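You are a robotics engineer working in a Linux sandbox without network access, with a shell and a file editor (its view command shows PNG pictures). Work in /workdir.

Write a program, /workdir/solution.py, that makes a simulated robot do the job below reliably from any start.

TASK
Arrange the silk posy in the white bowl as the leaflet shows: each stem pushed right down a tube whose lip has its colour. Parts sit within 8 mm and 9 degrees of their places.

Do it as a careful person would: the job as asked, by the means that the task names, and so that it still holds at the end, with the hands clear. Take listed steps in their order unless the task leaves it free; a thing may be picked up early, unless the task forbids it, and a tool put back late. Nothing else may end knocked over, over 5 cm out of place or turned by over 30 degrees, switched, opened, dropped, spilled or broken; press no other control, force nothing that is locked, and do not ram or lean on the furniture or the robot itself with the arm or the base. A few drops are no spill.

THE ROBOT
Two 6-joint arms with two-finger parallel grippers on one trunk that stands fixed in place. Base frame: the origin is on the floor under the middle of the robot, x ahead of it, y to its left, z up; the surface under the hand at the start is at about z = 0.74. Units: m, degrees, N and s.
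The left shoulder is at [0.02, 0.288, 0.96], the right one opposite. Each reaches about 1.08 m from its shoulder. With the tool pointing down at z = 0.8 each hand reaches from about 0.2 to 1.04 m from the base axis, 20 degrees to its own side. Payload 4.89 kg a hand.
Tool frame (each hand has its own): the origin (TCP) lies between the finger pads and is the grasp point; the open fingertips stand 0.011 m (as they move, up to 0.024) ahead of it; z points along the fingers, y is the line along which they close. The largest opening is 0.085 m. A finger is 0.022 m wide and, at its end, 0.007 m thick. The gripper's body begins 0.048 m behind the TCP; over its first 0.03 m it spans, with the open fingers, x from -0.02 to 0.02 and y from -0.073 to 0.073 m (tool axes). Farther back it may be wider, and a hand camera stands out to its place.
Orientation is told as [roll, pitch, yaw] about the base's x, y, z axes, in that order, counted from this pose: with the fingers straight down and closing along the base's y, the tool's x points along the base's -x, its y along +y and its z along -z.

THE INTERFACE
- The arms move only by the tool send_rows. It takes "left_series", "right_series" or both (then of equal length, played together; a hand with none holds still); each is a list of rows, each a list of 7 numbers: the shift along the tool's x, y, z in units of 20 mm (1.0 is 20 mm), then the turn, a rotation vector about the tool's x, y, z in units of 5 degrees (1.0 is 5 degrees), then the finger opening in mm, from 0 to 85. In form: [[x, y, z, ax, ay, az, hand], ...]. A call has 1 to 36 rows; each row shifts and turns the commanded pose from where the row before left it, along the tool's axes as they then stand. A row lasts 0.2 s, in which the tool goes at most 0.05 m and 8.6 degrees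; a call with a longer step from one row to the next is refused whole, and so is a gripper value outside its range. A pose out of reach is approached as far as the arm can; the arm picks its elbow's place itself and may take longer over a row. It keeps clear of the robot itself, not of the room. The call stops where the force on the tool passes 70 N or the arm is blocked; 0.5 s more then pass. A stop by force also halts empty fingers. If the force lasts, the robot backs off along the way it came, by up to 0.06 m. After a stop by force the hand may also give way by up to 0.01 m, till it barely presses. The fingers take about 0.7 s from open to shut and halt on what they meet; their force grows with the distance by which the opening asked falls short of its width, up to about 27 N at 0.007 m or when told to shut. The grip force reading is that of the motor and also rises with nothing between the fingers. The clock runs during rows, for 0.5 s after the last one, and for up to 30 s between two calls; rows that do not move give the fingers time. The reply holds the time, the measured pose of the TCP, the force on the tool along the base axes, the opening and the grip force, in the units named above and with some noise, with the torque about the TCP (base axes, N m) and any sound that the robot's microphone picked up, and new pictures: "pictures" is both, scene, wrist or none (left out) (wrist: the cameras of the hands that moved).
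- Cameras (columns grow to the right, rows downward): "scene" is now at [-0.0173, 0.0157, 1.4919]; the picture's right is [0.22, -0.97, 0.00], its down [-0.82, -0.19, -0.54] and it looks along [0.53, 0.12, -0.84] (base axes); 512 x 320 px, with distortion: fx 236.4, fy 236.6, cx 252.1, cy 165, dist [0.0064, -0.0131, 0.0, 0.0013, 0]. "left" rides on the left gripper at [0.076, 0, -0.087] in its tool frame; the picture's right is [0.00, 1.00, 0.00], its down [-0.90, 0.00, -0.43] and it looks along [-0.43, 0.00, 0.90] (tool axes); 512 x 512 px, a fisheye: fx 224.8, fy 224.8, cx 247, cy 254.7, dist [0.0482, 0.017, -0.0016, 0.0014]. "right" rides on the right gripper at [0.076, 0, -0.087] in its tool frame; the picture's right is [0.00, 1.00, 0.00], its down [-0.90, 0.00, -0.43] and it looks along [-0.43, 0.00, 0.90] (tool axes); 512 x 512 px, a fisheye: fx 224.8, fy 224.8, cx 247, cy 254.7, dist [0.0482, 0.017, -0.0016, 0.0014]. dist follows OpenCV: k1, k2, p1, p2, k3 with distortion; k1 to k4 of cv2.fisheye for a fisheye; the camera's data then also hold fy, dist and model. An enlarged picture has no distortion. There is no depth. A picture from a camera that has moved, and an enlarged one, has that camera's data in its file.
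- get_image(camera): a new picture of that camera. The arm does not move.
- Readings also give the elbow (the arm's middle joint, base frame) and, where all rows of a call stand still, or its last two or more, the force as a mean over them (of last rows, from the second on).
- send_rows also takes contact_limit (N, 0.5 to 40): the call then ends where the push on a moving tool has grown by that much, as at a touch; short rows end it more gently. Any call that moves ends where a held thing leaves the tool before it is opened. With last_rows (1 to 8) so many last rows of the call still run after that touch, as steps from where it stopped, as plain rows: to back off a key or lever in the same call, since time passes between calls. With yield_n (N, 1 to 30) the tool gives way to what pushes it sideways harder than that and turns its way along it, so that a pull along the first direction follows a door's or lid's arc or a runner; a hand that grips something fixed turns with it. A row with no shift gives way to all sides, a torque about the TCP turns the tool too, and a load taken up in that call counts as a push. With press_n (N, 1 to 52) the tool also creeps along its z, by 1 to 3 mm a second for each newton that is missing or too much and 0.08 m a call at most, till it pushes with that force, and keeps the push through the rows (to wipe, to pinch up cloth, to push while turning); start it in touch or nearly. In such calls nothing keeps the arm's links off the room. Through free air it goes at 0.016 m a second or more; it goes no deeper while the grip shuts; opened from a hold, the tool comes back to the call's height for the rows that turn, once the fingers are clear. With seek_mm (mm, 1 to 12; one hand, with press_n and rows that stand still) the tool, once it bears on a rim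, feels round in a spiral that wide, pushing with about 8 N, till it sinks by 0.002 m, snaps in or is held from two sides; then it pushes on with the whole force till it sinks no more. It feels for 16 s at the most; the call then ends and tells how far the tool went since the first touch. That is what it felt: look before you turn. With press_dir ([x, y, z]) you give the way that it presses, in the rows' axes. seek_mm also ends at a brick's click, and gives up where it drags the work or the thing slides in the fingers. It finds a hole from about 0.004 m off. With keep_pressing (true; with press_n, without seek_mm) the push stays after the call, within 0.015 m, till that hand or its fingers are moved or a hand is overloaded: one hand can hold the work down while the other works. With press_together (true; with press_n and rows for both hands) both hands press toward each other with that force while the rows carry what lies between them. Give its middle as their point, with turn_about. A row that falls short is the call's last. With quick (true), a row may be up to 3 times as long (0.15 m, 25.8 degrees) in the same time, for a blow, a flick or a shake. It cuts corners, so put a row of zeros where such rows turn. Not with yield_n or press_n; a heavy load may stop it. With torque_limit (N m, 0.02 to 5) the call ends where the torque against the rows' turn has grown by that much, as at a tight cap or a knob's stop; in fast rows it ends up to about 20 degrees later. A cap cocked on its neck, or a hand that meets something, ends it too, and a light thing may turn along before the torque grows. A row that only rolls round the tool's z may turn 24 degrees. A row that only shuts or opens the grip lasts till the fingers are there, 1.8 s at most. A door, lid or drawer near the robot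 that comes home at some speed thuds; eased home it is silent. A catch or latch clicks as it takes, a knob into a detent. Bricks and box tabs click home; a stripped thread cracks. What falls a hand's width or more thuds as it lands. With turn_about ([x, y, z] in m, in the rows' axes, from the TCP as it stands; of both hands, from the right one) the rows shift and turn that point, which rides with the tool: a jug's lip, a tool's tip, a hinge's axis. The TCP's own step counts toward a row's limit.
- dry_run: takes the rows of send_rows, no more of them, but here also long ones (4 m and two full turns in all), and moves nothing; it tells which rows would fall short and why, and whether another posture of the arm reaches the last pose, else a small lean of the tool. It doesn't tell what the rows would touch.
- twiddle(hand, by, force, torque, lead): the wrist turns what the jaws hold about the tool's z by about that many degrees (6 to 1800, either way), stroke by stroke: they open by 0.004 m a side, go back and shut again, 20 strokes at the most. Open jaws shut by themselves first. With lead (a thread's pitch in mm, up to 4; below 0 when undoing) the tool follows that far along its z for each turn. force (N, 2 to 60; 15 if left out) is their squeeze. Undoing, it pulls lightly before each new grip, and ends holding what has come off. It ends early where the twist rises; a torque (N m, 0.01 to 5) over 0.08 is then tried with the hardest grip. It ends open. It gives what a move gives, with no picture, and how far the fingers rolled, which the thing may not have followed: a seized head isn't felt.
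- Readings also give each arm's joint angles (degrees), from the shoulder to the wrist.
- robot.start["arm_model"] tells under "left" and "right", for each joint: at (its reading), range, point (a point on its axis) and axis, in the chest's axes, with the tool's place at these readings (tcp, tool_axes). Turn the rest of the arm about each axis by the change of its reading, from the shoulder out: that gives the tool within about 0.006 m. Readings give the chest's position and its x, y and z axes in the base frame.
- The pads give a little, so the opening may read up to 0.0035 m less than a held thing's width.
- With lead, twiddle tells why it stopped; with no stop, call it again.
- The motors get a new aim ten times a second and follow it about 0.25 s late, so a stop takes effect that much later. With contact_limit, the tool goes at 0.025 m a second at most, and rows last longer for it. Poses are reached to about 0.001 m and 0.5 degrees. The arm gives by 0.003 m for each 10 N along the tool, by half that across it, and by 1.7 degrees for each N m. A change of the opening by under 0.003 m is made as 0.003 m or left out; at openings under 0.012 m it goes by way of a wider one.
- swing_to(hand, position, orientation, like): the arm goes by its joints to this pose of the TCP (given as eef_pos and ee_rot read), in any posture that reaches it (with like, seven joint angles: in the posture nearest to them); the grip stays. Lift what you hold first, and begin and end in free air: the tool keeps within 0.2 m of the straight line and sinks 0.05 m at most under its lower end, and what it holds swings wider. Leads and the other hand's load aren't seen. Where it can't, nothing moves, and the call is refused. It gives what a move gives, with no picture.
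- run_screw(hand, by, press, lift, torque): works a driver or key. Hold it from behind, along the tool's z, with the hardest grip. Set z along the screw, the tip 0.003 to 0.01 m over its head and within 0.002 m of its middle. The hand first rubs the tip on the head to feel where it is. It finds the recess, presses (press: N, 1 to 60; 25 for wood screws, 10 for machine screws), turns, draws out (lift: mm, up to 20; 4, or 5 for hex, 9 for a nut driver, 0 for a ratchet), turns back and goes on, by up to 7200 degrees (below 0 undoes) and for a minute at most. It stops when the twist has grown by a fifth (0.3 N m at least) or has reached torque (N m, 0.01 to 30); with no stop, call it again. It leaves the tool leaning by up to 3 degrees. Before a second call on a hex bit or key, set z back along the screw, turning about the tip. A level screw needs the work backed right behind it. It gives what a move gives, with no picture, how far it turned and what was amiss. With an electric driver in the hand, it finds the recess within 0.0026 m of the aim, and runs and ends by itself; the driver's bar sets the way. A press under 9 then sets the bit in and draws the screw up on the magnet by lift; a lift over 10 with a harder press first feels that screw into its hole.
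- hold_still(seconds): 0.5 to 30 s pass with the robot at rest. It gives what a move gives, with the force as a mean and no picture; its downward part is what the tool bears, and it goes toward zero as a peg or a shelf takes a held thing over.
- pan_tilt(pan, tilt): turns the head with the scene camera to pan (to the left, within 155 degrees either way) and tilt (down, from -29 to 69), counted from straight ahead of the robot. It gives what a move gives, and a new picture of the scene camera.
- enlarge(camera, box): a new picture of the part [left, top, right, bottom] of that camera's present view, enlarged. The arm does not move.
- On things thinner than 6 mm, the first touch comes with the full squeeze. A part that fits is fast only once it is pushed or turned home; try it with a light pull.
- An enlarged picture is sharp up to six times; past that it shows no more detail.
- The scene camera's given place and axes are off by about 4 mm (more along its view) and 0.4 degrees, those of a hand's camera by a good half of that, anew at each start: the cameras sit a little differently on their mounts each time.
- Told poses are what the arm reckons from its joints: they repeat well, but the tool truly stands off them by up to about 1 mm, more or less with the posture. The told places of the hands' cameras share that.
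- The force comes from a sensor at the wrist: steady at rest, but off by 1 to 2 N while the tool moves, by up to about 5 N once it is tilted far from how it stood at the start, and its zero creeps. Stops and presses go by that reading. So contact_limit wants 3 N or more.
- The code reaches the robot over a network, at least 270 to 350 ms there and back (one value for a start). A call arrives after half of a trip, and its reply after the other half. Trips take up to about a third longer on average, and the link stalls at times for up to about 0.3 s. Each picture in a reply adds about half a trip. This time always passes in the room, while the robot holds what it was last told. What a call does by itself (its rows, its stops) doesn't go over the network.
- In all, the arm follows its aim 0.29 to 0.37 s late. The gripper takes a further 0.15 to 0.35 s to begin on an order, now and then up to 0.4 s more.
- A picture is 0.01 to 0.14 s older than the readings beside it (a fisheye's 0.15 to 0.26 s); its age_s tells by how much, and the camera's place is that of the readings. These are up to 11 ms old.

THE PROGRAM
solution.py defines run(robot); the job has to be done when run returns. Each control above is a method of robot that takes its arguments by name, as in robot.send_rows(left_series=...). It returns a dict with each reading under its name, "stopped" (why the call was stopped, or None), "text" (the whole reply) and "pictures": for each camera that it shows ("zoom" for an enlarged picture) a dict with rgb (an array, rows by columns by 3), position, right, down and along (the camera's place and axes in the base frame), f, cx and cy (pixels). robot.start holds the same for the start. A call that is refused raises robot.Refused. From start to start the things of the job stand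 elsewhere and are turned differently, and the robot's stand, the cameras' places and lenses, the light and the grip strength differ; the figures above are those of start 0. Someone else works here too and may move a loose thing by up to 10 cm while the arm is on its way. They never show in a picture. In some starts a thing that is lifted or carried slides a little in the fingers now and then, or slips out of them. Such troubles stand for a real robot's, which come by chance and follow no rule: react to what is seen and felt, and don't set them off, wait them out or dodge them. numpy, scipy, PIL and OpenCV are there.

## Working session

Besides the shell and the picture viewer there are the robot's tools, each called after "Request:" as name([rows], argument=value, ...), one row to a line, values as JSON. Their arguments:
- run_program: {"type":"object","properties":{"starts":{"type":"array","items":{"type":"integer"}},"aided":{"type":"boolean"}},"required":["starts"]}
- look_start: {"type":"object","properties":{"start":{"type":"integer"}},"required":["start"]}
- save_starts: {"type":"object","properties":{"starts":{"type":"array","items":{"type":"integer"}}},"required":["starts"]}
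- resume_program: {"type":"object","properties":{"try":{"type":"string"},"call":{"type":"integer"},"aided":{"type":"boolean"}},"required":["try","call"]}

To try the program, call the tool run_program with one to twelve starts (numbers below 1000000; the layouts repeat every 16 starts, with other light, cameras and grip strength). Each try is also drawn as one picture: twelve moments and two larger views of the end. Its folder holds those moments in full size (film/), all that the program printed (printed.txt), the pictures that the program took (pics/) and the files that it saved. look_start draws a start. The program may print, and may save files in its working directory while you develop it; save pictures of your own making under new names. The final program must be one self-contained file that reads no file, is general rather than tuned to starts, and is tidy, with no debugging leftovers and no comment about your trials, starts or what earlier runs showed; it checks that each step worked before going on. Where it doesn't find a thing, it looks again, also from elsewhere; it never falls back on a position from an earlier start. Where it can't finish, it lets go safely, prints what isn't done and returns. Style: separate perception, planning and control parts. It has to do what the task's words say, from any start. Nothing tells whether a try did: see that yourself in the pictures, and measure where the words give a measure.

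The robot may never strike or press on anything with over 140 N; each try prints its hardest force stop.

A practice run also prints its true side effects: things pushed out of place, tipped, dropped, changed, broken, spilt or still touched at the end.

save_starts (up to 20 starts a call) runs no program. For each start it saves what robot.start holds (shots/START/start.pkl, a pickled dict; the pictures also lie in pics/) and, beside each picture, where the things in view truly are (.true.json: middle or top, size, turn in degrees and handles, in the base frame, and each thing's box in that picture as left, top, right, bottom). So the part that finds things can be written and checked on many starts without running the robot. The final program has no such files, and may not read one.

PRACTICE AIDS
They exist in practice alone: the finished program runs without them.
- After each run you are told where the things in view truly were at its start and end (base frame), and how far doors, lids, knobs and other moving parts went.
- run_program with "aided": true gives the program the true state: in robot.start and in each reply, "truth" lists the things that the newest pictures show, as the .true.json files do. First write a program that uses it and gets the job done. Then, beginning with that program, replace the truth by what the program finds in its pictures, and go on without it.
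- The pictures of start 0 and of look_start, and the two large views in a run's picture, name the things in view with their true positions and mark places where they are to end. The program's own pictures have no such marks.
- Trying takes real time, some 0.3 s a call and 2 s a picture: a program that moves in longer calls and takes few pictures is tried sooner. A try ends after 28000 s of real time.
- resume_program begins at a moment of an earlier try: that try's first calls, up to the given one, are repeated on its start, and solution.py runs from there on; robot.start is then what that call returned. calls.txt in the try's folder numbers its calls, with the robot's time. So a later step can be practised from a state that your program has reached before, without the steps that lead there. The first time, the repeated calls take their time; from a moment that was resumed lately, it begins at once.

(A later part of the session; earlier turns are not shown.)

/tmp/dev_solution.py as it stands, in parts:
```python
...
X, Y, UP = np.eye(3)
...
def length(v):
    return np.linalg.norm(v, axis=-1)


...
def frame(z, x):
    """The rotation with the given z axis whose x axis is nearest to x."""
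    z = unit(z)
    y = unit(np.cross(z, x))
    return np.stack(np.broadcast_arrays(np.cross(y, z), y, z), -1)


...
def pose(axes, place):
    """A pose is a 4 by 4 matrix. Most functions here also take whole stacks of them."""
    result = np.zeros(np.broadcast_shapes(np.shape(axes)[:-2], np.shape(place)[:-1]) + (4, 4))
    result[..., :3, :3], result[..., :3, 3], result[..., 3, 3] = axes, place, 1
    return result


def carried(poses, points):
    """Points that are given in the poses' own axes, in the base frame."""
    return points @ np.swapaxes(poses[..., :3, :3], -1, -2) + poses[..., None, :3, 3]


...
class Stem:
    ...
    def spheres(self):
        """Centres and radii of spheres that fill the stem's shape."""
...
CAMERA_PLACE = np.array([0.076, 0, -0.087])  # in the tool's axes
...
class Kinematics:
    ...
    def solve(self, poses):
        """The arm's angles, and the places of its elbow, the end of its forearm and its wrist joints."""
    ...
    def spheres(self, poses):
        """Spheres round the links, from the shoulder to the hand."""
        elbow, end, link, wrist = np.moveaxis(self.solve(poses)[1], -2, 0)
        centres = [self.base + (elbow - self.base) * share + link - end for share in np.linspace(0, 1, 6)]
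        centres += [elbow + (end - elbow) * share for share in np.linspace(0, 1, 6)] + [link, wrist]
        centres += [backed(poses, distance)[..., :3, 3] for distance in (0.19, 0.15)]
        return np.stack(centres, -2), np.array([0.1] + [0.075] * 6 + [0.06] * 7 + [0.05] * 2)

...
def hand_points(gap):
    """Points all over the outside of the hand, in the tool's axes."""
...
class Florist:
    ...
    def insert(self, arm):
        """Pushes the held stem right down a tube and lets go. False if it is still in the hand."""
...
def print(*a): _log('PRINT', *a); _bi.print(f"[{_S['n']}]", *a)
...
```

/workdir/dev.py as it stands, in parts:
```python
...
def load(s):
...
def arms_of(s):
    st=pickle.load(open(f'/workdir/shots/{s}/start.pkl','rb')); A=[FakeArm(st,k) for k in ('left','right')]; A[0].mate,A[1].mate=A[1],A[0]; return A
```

```bash
cd /workdir && export OMP_NUM_THREADS=1 && cat > t15.py <<'E'
from dev import *
import re,collections
C=collections.Counter(); H=[]; OK=[]
for s in (4,11):
    A={a.side:a for a in arms_of(s)}
    for side,ps,text in pickle.load(open(f'runs/015_start{s}/dry.pkl','rb')):
        why=re.findall(r'row (\d+): (.*?); short by ([\d.]+) m and ([\d.]+)',text); a=A[side]
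        if not why: OK.append((a,ps[-1])); C['ok']+=1; continue
        C[why[0][1][:50]]+=1
        i=int(why[0][0]); d=float(why[0][2]); step=length((ps[i]-ps[i-1])[:3,3]); t=np.clip(1-d/step,0,1)
        B=ps[i-1]+(ps[i]-ps[i-1])*t; P=pose(frame(B[:3,2],B[:3,0]),B[:3,3])
        if 'body' in why[0][1]: H.append((a,P))
        OK.append((a,ps[i-1]))
if __name__=='__main__':
    print(C)
    for a,P in H[:60]:
        ang,pl=a.kinematics.solve(P); sg=np.array([1,np.sign(a.kinematics.base[1]),1])
        print(a.side[0],(P[:3,3]*sg).round(2),'wrist',(pl[3]*sg).round(2),'elbow',(pl[0]*sg).round(2),'cam',(carried(P,CAMERA_PLACE[None])[0]*sg).round(2),ang.round())
E
python3 t15.py
```

```text
Counter({'ok': 1758, "the arm would meet the robot's body": 42})
l [0.25 0.35 0.94] wrist [0.27 0.42 1.17] elbow [-0.19  0.21  1.23] cam [0.18 0.37 1.03] [ 41. -50. 146.  10.  -9.  31.]
l [0.23 0.43 0.91] wrist [0.33 0.48 1.12] elbow [-0.09  0.29  1.33] cam [0.2  0.48 1.01] [ 41. -29. 144.   1.   8.  58.]
l [0.24 0.49 1.03] wrist [0.26 0.47 1.27] elbow [-0.13  0.14  1.22] cam [0.32 0.46 1.11] [  55.  -53.  135.    5.    6. -110.]
l [0.33 0.44 0.99] wrist [0.27 0.43 1.22] elbow [-0.18  0.2   1.23] cam [0.38 0.43 1.09] [  43.  -50.  144.  -16.   -8. -135.]
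r [0.25 0.17 0.86] wrist [0.24 0.26 1.08] elbow [-0.12  0.44  1.35] cam [0.21 0.26 0.91] [  7. -25. 159. -48.  23. -55.]
l [0.26 0.48 1.12] wrist [0.26 0.43 1.35] elbow [-0.18  0.2   1.23] cam [0.3  0.4  1.19] [ 43. -50. 125.   7.  11. -82.]
l [0.25 0.34 1.06] wrist [0.26 0.43 1.29] elbow [-0.18  0.2   1.23] cam [0.32 0.34 1.15] [  44.  -50.  128.   30.  -12. -110.]
r [0.25 0.36 0.97] wrist [0.3  0.43 1.19] elbow [-0.17  0.25  1.27] cam [0.34 0.36 1.04] [-36. -42. 140.  11.   6. 126.]
r [0.24 0.31 0.85] wrist [0.25 0.3  1.09] elbow [-0.19  0.4   1.3 ] cam [0.25 0.38 0.94] [ -4. -36. 159. -31.  -2. -97.]
r [0.37 0.54 0.89] wrist [0.32 0.37 1.05] elbow [0.11 0.44 1.38] cam [0.28 0.5  0.95] [ -20.    7.  159. -108.  -37.  -45.]
r [0.35 0.43 0.94] wrist [0.23 0.55 1.12] elbow [-0.02  0.13  1.26] cam [0.3  0.41 1.04] [-75. -46. 149.  11.  35.   7.]
l [0.22 0.51 1.01] wrist [0.22 0.56 1.25] elbow [-0.    0.1   1.24] cam [0.16 0.56 1.09] [ 78. -50. 136.  14.  -2. 106.]
r [0.34 0.45 0.9 ] wrist [0.25 0.59 1.08] elbow [-0.    0.22  1.33] cam [0.24 0.47 0.95] [-73. -29. 150.  -1.  30. -61.]
r [0.22 0.07 0.8 ] wrist [0.22 0.09 1.04] elbow [0.1  0.38 1.38] cam [ 0.22 -0.    0.89] [ 43.   7. 144. -64.   4. 133.]
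r [0.25 0.02 0.79] wrist [0.12 0.01 0.98] elbow [0.15 0.24 1.34] cam [0.23 0.08 0.88] [ 63.  28. 138. -91. -32. -60.]
r [0.31 0.46 1.08] wrist [0.26 0.46 1.32] elbow [-0.14  0.16  1.22] cam [0.22 0.47 1.15] [-52. -52. 130.   3.   9. -60.]
l [0.27 0.39 0.97] wrist [0.35 0.52 1.16] elbow [-0.06  0.29  1.35] cam [0.25 0.49 1.02] [ 46. -24. 133.  21.  -9. 104.]
l [0.3  0.45 0.95] wrist [0.28 0.58 1.15] elbow [-0.03  0.22  1.32] cam [0.33 0.44 1.06] [ 65. -31. 139.  12. -17. -50.]
l [0.23 0.53 0.94] wrist [0.21 0.66 1.14] elbow [0.05 0.21 1.33] cam [0.16 0.54 1.02] [ 87. -29. 140.  11.  -8.  59.]
r [0.32 0.68 0.8 ] wrist [0.24 0.63 1.02] elbow [0.08 0.5  1.38] cam [0.26 0.73 0.88] [ -78.   10.  159.  -96.   16. -143.]
r [0.27 0.37 0.87] wrist [0.29 0.46 1.1 ] elbow [-0.12  0.23  1.29] cam [0.35 0.42 0.94] [-45. -38. 153.  -5.  12. 146.]
l [0.27 0.38 0.94] wrist [0.34 0.48 1.16] elbow [-0.1   0.28  1.33] cam [0.35 0.36 1.02] [ 40. -30. 139.   9.  -7. -94.]
l [0.36 0.49 0.94] wrist [0.23 0.54 1.14] elbow [-0.02  0.11  1.24] cam [0.26 0.46 0.99] [ 76. -48. 152.  -8. -36.  39.]
r [0.26 0.41 1.09] wrist [0.26 0.43 1.33] elbow [-0.18  0.2   1.23] cam [0.29 0.48 1.17] [ -44.  -50.  124.   19.    3. -159.]
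l [0.23 0.34 1.07] wrist [0.27 0.5  1.25] elbow [-0.09  0.18  1.28] cam [0.32 0.4  1.12] [  58.  -41.  126.   48.  -13. -122.]
l [0.23 0.48 1.05] wrist [0.18 0.66 1.21] elbow [0.07 0.2  1.32] cam [0.15 0.57 1.07] [ 92. -31. 127.  42.  -9. 122.]
r [0.22 0.5  1.06] wrist [0.24 0.49 1.3 ] elbow [-0.08  0.12  1.22] cam [0.15 0.5  1.15] [-65. -52. 130.  14.  -6. -66.]
r [0.23 0.18 0.8 ] wrist [0.14 0.13 1.02] elbow [0.1  0.38 1.38] cam [0.22 0.09 0.87] [ 48.   7. 156. -80. -24. 153.]
r [0.24 0.43 0.79] wrist [0.31 0.31 0.99] elbow [0.05 0.42 1.39] cam [0.32 0.35 0.82] [ -7.  -1. 159. -52. -30. 139.]
l [0.24 0.44 1.03] wrist [0.25 0.53 1.26] elbow [-0.05  0.13  1.25] cam [0.17 0.49 1.11] [ 69. -48. 131.  26.  -6.  84.]
r [0.39 0.2  0.86] wrist [0.27 0.27 1.06] elbow [0.08 0.42 1.38] cam [0.32 0.15 0.94] [   5.    3.  159. -104.   14.   78.]
r [0.22 0.1  0.81] wrist [0.19 0.1  1.05] elbow [0.08 0.4  1.38] cam [0.18 0.03 0.89] [ 46.   3. 147. -65.  -6. 118.]
l [0.21 0.07 0.77] wrist [ 0.27 -0.06  0.96] elbow [0.18 0.27 1.34] cam [0.29 0.08 0.85] [-51.  27. 117. -18.   8.  82.]
l [0.24 0.45 1.  ] wrist [0.29 0.59 1.18] elbow [-0.03  0.24  1.34] cam [0.3  0.45 1.09] [ 64. -28. 131.  27.  -3. -58.]
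l [0.3  0.38 0.85] wrist [0.29 0.38 1.09] elbow [-0.15  0.32  1.32] cam [0.27 0.45 0.94] [ 26. -33. 159. -39.  -2.  97.]
r [0.24 0.52 1.02] wrist [0.24 0.51 1.27] elbow [-0.06  0.1   1.22] cam [0.19 0.46 1.11] [-69. -53. 136.   7.   1. -25.]
l [0.22 0.41 0.9 ] wrist [0.25 0.31 1.12] elbow [-0.24  0.37  1.26] cam [0.16 0.36 0.99] [  9. -45. 154. -16.  23.  -2.]
l [0.25 0.62 0.94] wrist [0.12 0.64 1.14] elbow [0.17 0.14 1.27] cam [0.26 0.6  1.06] [111. -44. 148.   4. -29. -44.]
l [0.27 0.31 0.87] wrist [0.28 0.34 1.11] elbow [-0.19  0.35  1.3 ] cam [0.2  0.3  0.97] [ 16. -37. 154. -23.  -7.  -2.]
l [0.33 0.31 0.9 ] wrist [0.26 0.33 1.13] elbow [-0.2   0.36  1.29] cam [0.34 0.26 1.  ] [  13.  -39.  159.  -47.   -7. -112.]
r [ 0.22 -0.1   0.78] wrist [ 0.22 -0.1   1.02] elbow [0.16 0.26 1.34] cam [ 0.21 -0.02  0.87] [ 59.  27. 117. -55.  -1. -27.]
r [0.23 0.6  0.8 ] wrist [0.14 0.66 1.01] elbow [0.08 0.33 1.38] cam [0.13 0.6  0.85] [-103.  -12.  159.  -37.   17.  -92.]
```

View /workdir/runs/012_start3/film.png

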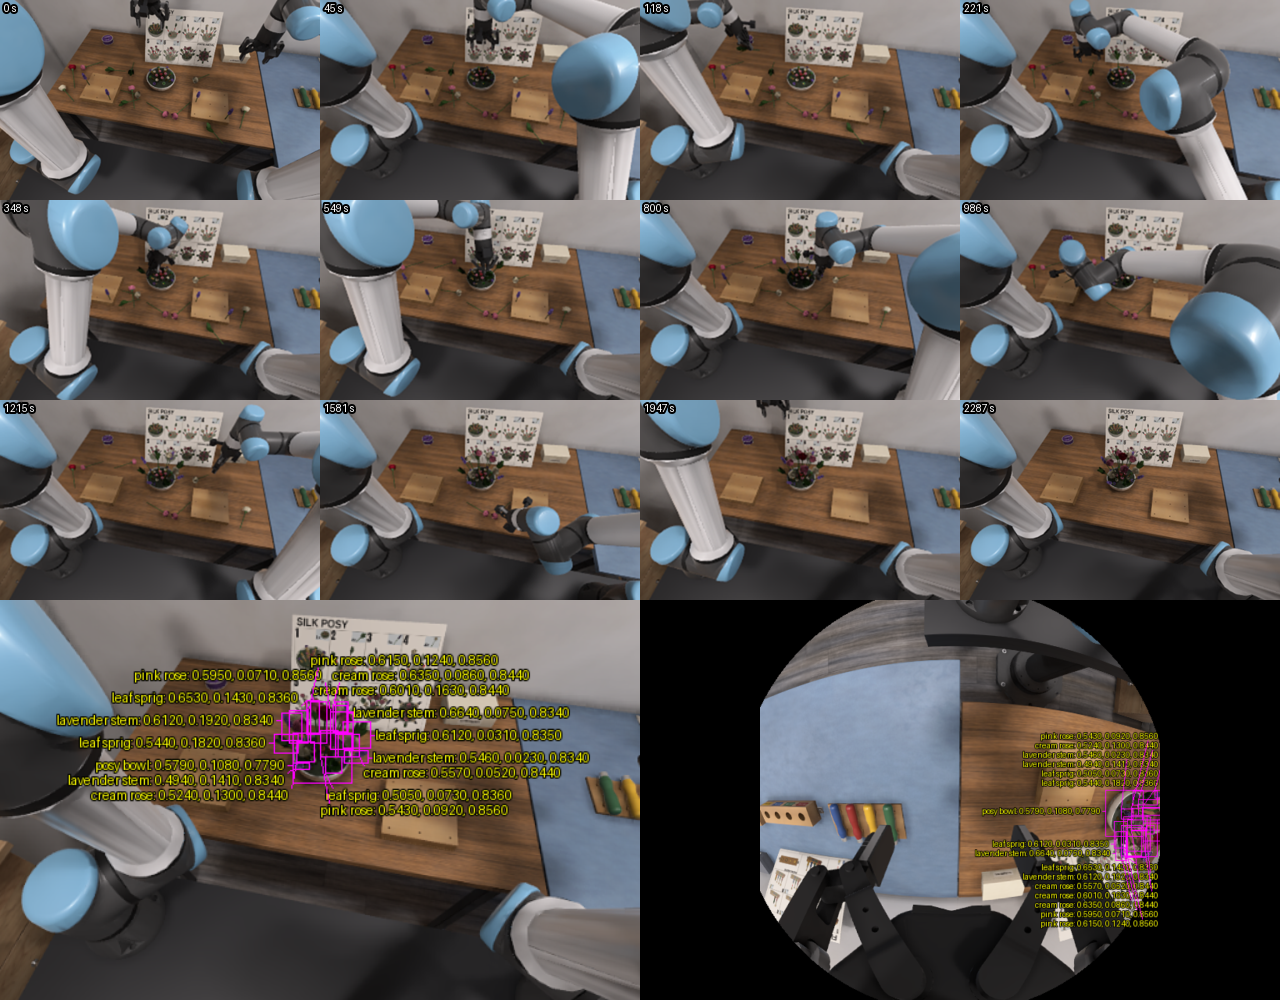

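```bash
cd /workdir && export OMP_NUM_THREADS=1 && cat > /tmp/q.py <<'E'
import sys; sys.path.insert(0,'/workdir')
from t15 import *
def feats(L):
    out=[]
    for a,P in L:
        c,r=a.kinematics.spheres(P); ang=a.kinematics.solve(P)[0]; out.append((c[5]*[1,np.sign(a.kinematics.base[1]),1],ang[2],P[:3,3]))
    return map(np.array,zip(*out))
hc,hb,hp=feats(H); oc,ob,op=feats(OK)
m=(hb<158)&(hp[:,2]>.83)
print(hc[m].round(3)[np.argsort(hc[m][:,0])]); print('bend ok max',np.sort(ob)[-5:])
near=(oc[:,1]<.22)&(oc[:,0]<0.03)
im=np.zeros((600,600,3),np.uint8)
px=lambda p:(int(300+p[0]*1000),int(500-p[1]*1000))
for p in oc: cv2.circle(im,px(p),2,(0,255,0),-1)
for p in hc[m]: cv2.circle(im,px(p),3,(0,0,255),-1)
cv2.line(im,px((0,-.1)),px((0,.5)),(99,99,99)); cv2.line(im,px((-.3,0)),px((.3,0)),(99,99,99))
cv2.imwrite('v/a.png',im)
E
python3 /tmp/q.py
```

```text
[[-0.216  0.241  1.261]
 [-0.15   0.221  1.299]
 [-0.098  0.107  1.235]
 [-0.095  0.144  1.274]
 [-0.088  0.101  1.234]
 [-0.085  0.099  1.234]
 [-0.083  0.099  1.233]
 [-0.083  0.098  1.233]
 [-0.037  0.074  1.223]
 [-0.029  0.139  1.294]
 [-0.022  0.066  1.218]
 [-0.016  0.181  1.328]
 [-0.007  0.184  1.332]
 [ 0.024  0.11   1.279]
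 [ 0.036  0.201  1.347]
 [ 0.037  0.058  1.219]
 [ 0.067  0.056  1.218]
 [ 0.073  0.079  1.246]
 [ 0.087  0.163  1.323]
 [ 0.092  0.181  1.335]
 [ 0.11   0.079  1.243]
 [ 0.113  0.091  1.256]
 [ 0.126  0.076  1.235]
 [ 0.128  0.185  1.333]
 [ 0.183  0.205  1.331]
 [ 0.202  0.204  1.323]
 [ 0.291  0.192  1.265]]
bend ok max [159.01188804 159.04102064 159.22225267 159.28691336 159.45654207]
```

View /workdir/v/a.png

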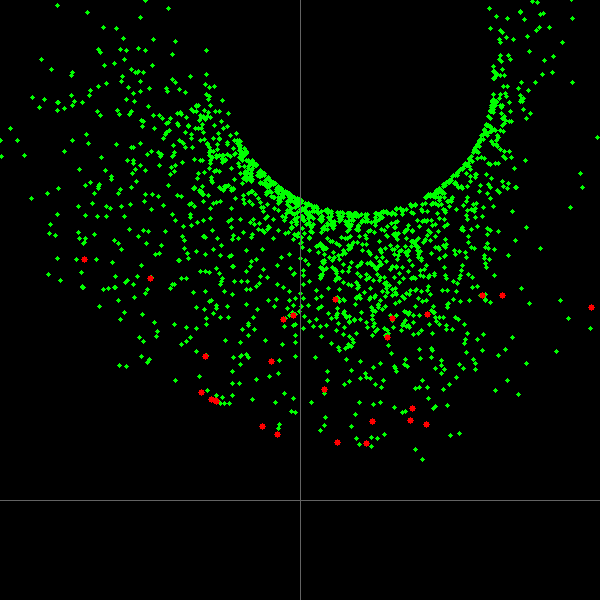

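```bash
cd /workdir && export OMP_NUM_THREADS=1 && cat > /tmp/q.py <<'E'
import sys; sys.path.insert(0,'/workdir')
from t15 import *
a=A['left']; k=a.kinematics; print(k.offset,k.link,k.upper,k.fore,k.hand,k.base, A['right'].kinematics.offset)
st=pickle.load(open('shots/11/start.pkl','rb')); print(np.round(st['arm_model']['left']['point'],3), st['left_elbow'], st['left_eef_pos'], st['head pan, tilt'])
P=pose(frame(-UP,-X),st['left_eef_pos']); print(k.solve(P), k.spheres(P)[0].round(3))
def feats(L,f):
    out=[]
    for a,P in L:
        ang,pl=a.kinematics.solve(P); out.append(((pl[0]+f*(pl[2]-pl[1]))*[1,np.sign(a.kinematics.base[1]),1],ang[2],P[:3,3]))
    return map(np.array,zip(*out))
ims=[]
for f in (0,-1):
    hc,hb,hp=feats(H,f); oc,ob,op=feats(OK,f)
    m=(hb<158)&(hp[:,2]>.83)
    im=np.zeros((600,600,3),np.uint8)
    px=lambda p:(int(300+p[0]*1000),int(500-p[1]*1000))
    for p in oc: cv2.circle(im,px(p),2,(0,255,0),-1)
    for p in hc[m]: cv2.circle(im,px(p),3,(0,0,255),-1)
    cv2.line(im,px((0,-.1)),px((0,.5)),(99,99,99)); cv2.line(im,px((-.3,0)),px((.3,0)),(99,99,99)); ims.append(im)
cv2.imwrite('v/a.png',np.hstack(ims))
E
python3 /tmp/q.py
```

```text
-0.133948415457322 0.10009294499223814 0.4249915021240713 0.39199585686651706 0.2421043 [0.06   0.42   0.9602] 0.1339903741591152
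[[0.06  0.42  0.   ]
 [0.05  0.282 0.   ]
 [0.05  0.282 0.   ]
 [0.173 0.405 0.41 ]
 [0.556 0.379 0.332]
 [0.548 0.252 0.332]
 [0.647 0.245 0.232]] [0.1731, 0.4051, 1.3691] [0.6476, 0.2447, 1.0498] [16.7, 57.1]
(array([ -3.99383931,  15.56941418,  85.86215317, -11.43156735,
         0.        ,  -3.99383931]), array([[0.1737931 , 0.41205511, 1.36959686],
       [0.55707953, 0.38529452, 1.2919043 ],
       [0.54775013, 0.25167139, 1.2919043 ],
       [0.6476    , 0.2447    , 1.2919043 ]])) [[0.051 0.286 0.96 ]
 [0.073 0.285 1.042]
 [0.096 0.283 1.124]
 [0.119 0.282 1.206]
 [0.142 0.28  1.288]
 [0.164 0.278 1.37 ]
 [0.174 0.412 1.37 ]
 [0.25  0.407 1.354]
 [0.327 0.401 1.339]
 [0.404 0.396 1.323]
 [0.48  0.391 1.307]
 [0.557 0.385 1.292]
 [0.548 0.252 1.292]
 [0.648 0.245 1.292]
 [0.648 0.245 1.24 ]
 [0.648 0.245 1.2  ]]
```

View /workdir/v/a.png

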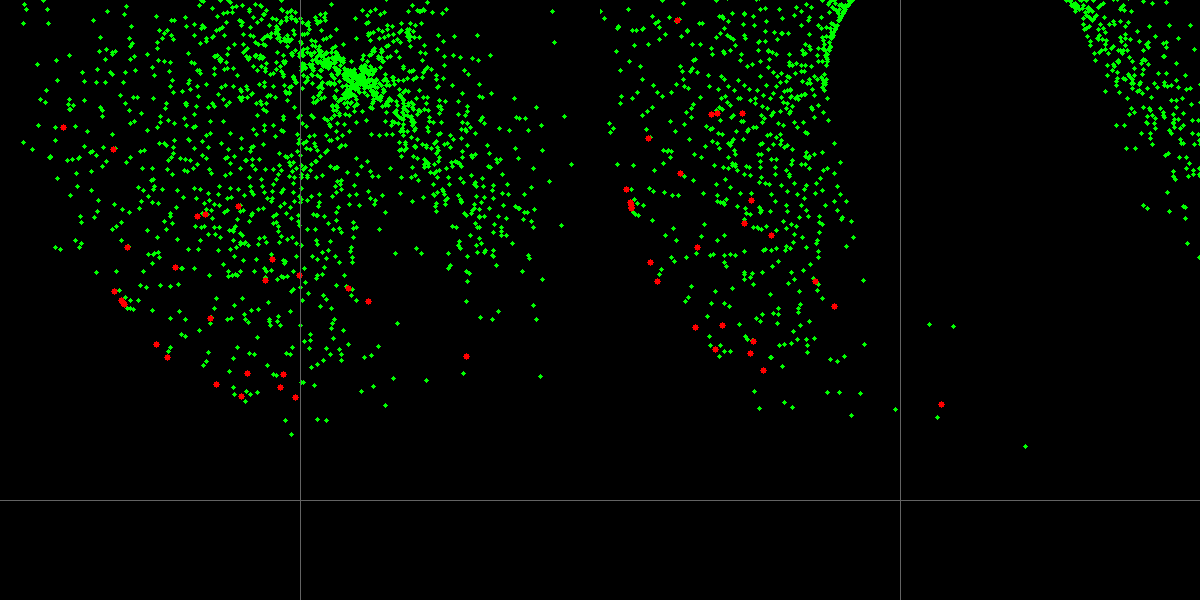

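```bash
cd /workdir && export OMP_NUM_THREADS=1 && cat > /tmp/q.py <<'E'
import sys; sys.path.insert(0,'/workdir')
from t15 import *
def feats(L):
    out=[]
    for a,P in L:
        k=a.kinematics; ang,pl=k.solve(P); c,r=k.spheres(P); pts=carried(P,hand_points(.085))
        base=k.base-UP*np.linspace(0,.16,5)[:,None]
        out.append((ang[1],ang[2],length(pts[:,None]-base).min(),length(pts-c[0]).min(),length(pts[:,None]-c[1:6]).min(),length(pts[:,None]-c[6:12]).min(),pts[:,0].min(),P[2,3],ang[3],ang[4]))
    return np.array(out)
h,o=feats(H),feats(OK); np.set_printoptions(suppress=True,linewidth=150)
m=(h[:,1]<158)&(h[:,0]>-47)
print(h[m].round(3)); print(np.percentile(o,[0,.3,1,5,50],axis=0).round(3))
pickle.dump((h,o),open('/tmp/ho.pkl','wb'))
E
python3 /tmp/q.py
```

```text
[[-28.889 143.75    0.128   0.07    0.128   0.118   0.166   0.908   1.267   8.14 ]
 [-42.408 139.568   0.171   0.085   0.123   0.168   0.203   0.965  11.436   6.323]
 [-45.807 149.428   0.18    0.07    0.121   0.206   0.236   0.943  10.64   35.486]
 [-28.715 149.716   0.158   0.072   0.136   0.191   0.198   0.899  -1.155  29.938]
 [  7.437 143.565   0.314   0.292   0.301   0.163   0.13    0.802 -63.721   3.659]
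 [ 27.545 137.958   0.342   0.368   0.351   0.068   0.131   0.786 -91.188 -31.675]
 [-24.325 133.031   0.168   0.073   0.108   0.167   0.201   0.974  21.138  -8.922]
 [-31.397 139.364   0.151   0.079   0.112   0.187   0.207   0.951  11.505 -16.57 ]
 [-29.359 139.921   0.141   0.085   0.12    0.15    0.122   0.936  10.943  -7.601]
 [-38.211 152.67    0.15    0.075   0.14    0.175   0.208   0.875  -4.532  11.665]
 [-29.945 138.763   0.167   0.081   0.116   0.164   0.206   0.943   8.979  -6.836]
 [-41.464 125.99    0.166   0.077   0.087   0.171   0.181   1.074  47.848 -12.974]
 [-31.376 126.992   0.17    0.095   0.061   0.171   0.111   1.05   42.463  -8.612]
 [  7.476 155.587   0.231   0.23    0.253   0.112   0.124   0.8   -80.158 -24.175]
 [  3.476 146.914   0.281   0.262   0.286   0.146   0.12    0.811 -64.52   -5.561]
 [ 27.006 117.337   0.321   0.33    0.332   0.125   0.144   0.767 -18.334   7.666]
 [-28.07  131.102   0.132   0.071   0.095   0.162   0.163   0.997  26.564  -2.68 ]
 [-45.004 154.438   0.083   0.075   0.125   0.114   0.127   0.902 -15.873  23.031]
 [-44.118 147.546   0.177   0.075   0.127   0.205   0.129   0.942   3.979 -29.05 ]
 [-37.058 154.265   0.158   0.079   0.137   0.165   0.174   0.873 -22.748  -7.264]
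 [ 26.853 117.247   0.438   0.429   0.406   0.137   0.13    0.781 -54.544  -0.529]]
[[ -58.102  105.011    0.088    0.07     0.065    0.037    0.055    0.76  -131.739  -48.862]
 [ -53.996  105.267    0.117    0.078    0.1      0.048    0.077    0.762 -120.969  -46.83 ]
 [ -51.231  105.747    0.132    0.087    0.12     0.065    0.096    0.766 -106.036  -43.853]
 [ -43.715  108.214    0.166    0.122    0.162    0.086    0.127    0.783  -78.526  -32.722]
 [ -10.227  128.81     0.284    0.265    0.276    0.151    0.228    0.95   -22.16     0.344]]
```

```bash
cd /workdir && grep -n -B12 -A8 "slipped" runs/012_start6/dev.txt | cut -c1-230; sed -n 368,384p runs/012_start6/calls.txt; for s in 3 6 14; do grep -B1 STOCK runs/012_start$s/dev.txt | tail -4 | cut -c1-150; done
```

```text
159-[ 357  829.5]   bowl ([-0.1, 2.0], 0.1) [15]
160-[ 358  829.5]   shifted False truth-me [-0.3, 0.1, 0.8] along 0.6
161-[ 359  833.5]   feel right False left 0.5 tip off 0.3 [0.1, -0.3, -0.3] 0.04
162-[ 360  835.4]   pre tip off 0.5
163-[ 361  839.5]   feel right False left 1.3 tip off 0.3 [0.8, 0.3, -0.4] 0.04
164-[ 363  843.8]   feel right True left 3.9 tip off 0.5 [1.2, -0.1, 0.7] 0.04
165-[ 364  843.8]   shifted False truth-me [0.3, -0.0, -0.1] along -0.0
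166-[ 367  848.9]   inserted True 9
167-[ 374  866.5]   stem cream rose [0.364 0.066 0.759] score 0.88 dtip [-0.6, -0.8, -2.1] dhead [-1.0, -0.2, -0.2] z [-7.4, 18.9] truth-me [0.8, -0.1, -0.4] along 0.7
168-[ 374  866.5] GRIP left cream rose [0.363 0.066 0.759] pl 71.2 sl 82.0 side -0.0 at [-1.2, 0.0, 20.3] score 0.74 gap 0.02 cost 1.5 tilt 6
169-[ 377  876.2]   feel left False left 0.7  [-0.3, 0.0, -0.2] 0.02
170-[ 378  878.1]   got True 0.0048
171:[ 380  880.7] PRINT Looking again: the cream rose has slipped out of the left hand.
172-[ 406  918.4]   bowl ([0.2, -0.1], 0.0) [0, 1, 15, 15, 0, 0, 0, 9, 16, 16, 1, 0]
173-[ 406  918.4] STOCK [ 0.5361  0.1345 11.9032] blocks 2 crea 0.72 crea 0.69 crea 0.63 pink 0.72 pink 0.67 pink 0.59 pink 0.58 red  0.59
174-[ 413  941.6]   stem cream rose [0.364 0.061 0.76 ] score 0.89 dtip [0.3, -0.7, -1.0] dhead [0.5, -0.7, -1.8] z [-6.9, 18.0] truth-me [0.4, -0.0, -0.1] along 0.3
175-[ 413  941.6] GRIP left cream rose [0.365 0.061 0.758] pl 71.2 sl -82.0 side -0.0 at [1.2, 0.0, 20.3] score 0.72 gap 0.02 cost 1.9 tilt 5
176-[ 416  950.0]   feel left False left 0.5  [-0.3, 0.0, 0.1] 0.02
177-[ 417  951.9]   got True 0.0044
178-[ 418  954.6]   feel left False left 0.6 tip off 0.3 [0.0, 0.1, -0.1] 0.0044
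179-[ 424  971.8]   held score 0.84 dtip [3.1, -3.4, 1.7] dhead [1.0, -3.2, 1.9] truth-me [-1.4, 2.1, -1.2] along -2.4
368 855.7 s send_rows
369 860.6 s send_rows
370 860.9 s enlarge
371 863.8 s send_rows
372 864.2 s enlarge
373 866.5 s send_rows
374 866.8 s enlarge
375 871.4 s send_rows
376 872.7 s send_rows
377 876.2 s send_rows
378 878.1 s send_rows
379 879.4 s send_rows
380 880.7 s send_rows
381 883.0 s send_rows
382 886.4 s send_rows
383 886.7 s enlarge
384 889.0 s send_rows
[1011 2223.1] STOCK [ 0.5783  0.1076 23.4876] blocks 2 leaf 0.42
--
[1037 2277.7]   bowl ([0.2, 0.4], 0.4) [0, 1, 9, 8, 0, 0, 0, 5, 6, 9, 6, 0]
[1037 2277.7] STOCK [ 0.5783  0.1075 23.6486] blocks 2
[ 954 2000.9] STOCK [ 0.5359  0.1345 12.1584] blocks 2
--
[ 980 2045.1]   bowl ([0.2, 0.4], 0.3) [0, 1, 8, 8, 0, 0, 0, 5, 8, 9, 1, 0]
[ 980 2045.1] STOCK [ 0.5361  0.1344 12.0909] blocks 2
[1036 2301.3] STOCK [ 0.5603  0.0981 -0.2109] blocks 2
--
[1062 2345.6]   bowl ([0.3, -0.0], 0.2) [0, 0, 9, 7, 0, 0, 0, 9, 7, 9, 5, 0]
[1062 2345.6] STOCK [ 0.5602  0.0981 -0.0828] blocks 2
```

```bash
cd /workdir && for s in 0 3 6 11 14 15; do echo == $s; grep -h " held score" runs/012_start$s/dev.txt | python3 -c "
import sys,re,numpy as np
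for l in sys.stdin:
    a=[np.array(eval(x)) for x in re.findall(r'(\[[-\d., ]+\])',l[14:])]
    if np.linalg.norm(a[0])>5 or np.linalg.norm(a[1])>5: print(l.strip()[:150])
"; done
```

```text
== 0
== 3
== 6
[ 738 1640.0]   held score 0.72 dtip [-7.7, 9.4, 18.8] dhead [-1.5, -2.2, 2.7]
== 11
== 14
== 15
[ 142  296.9]   held score 0.77 dtip [5.2, -4.4, 3.7] dhead [-4.0, 2.1, -5.9] truth-me [1.7, 1.6, -2.5] along -0.1
```

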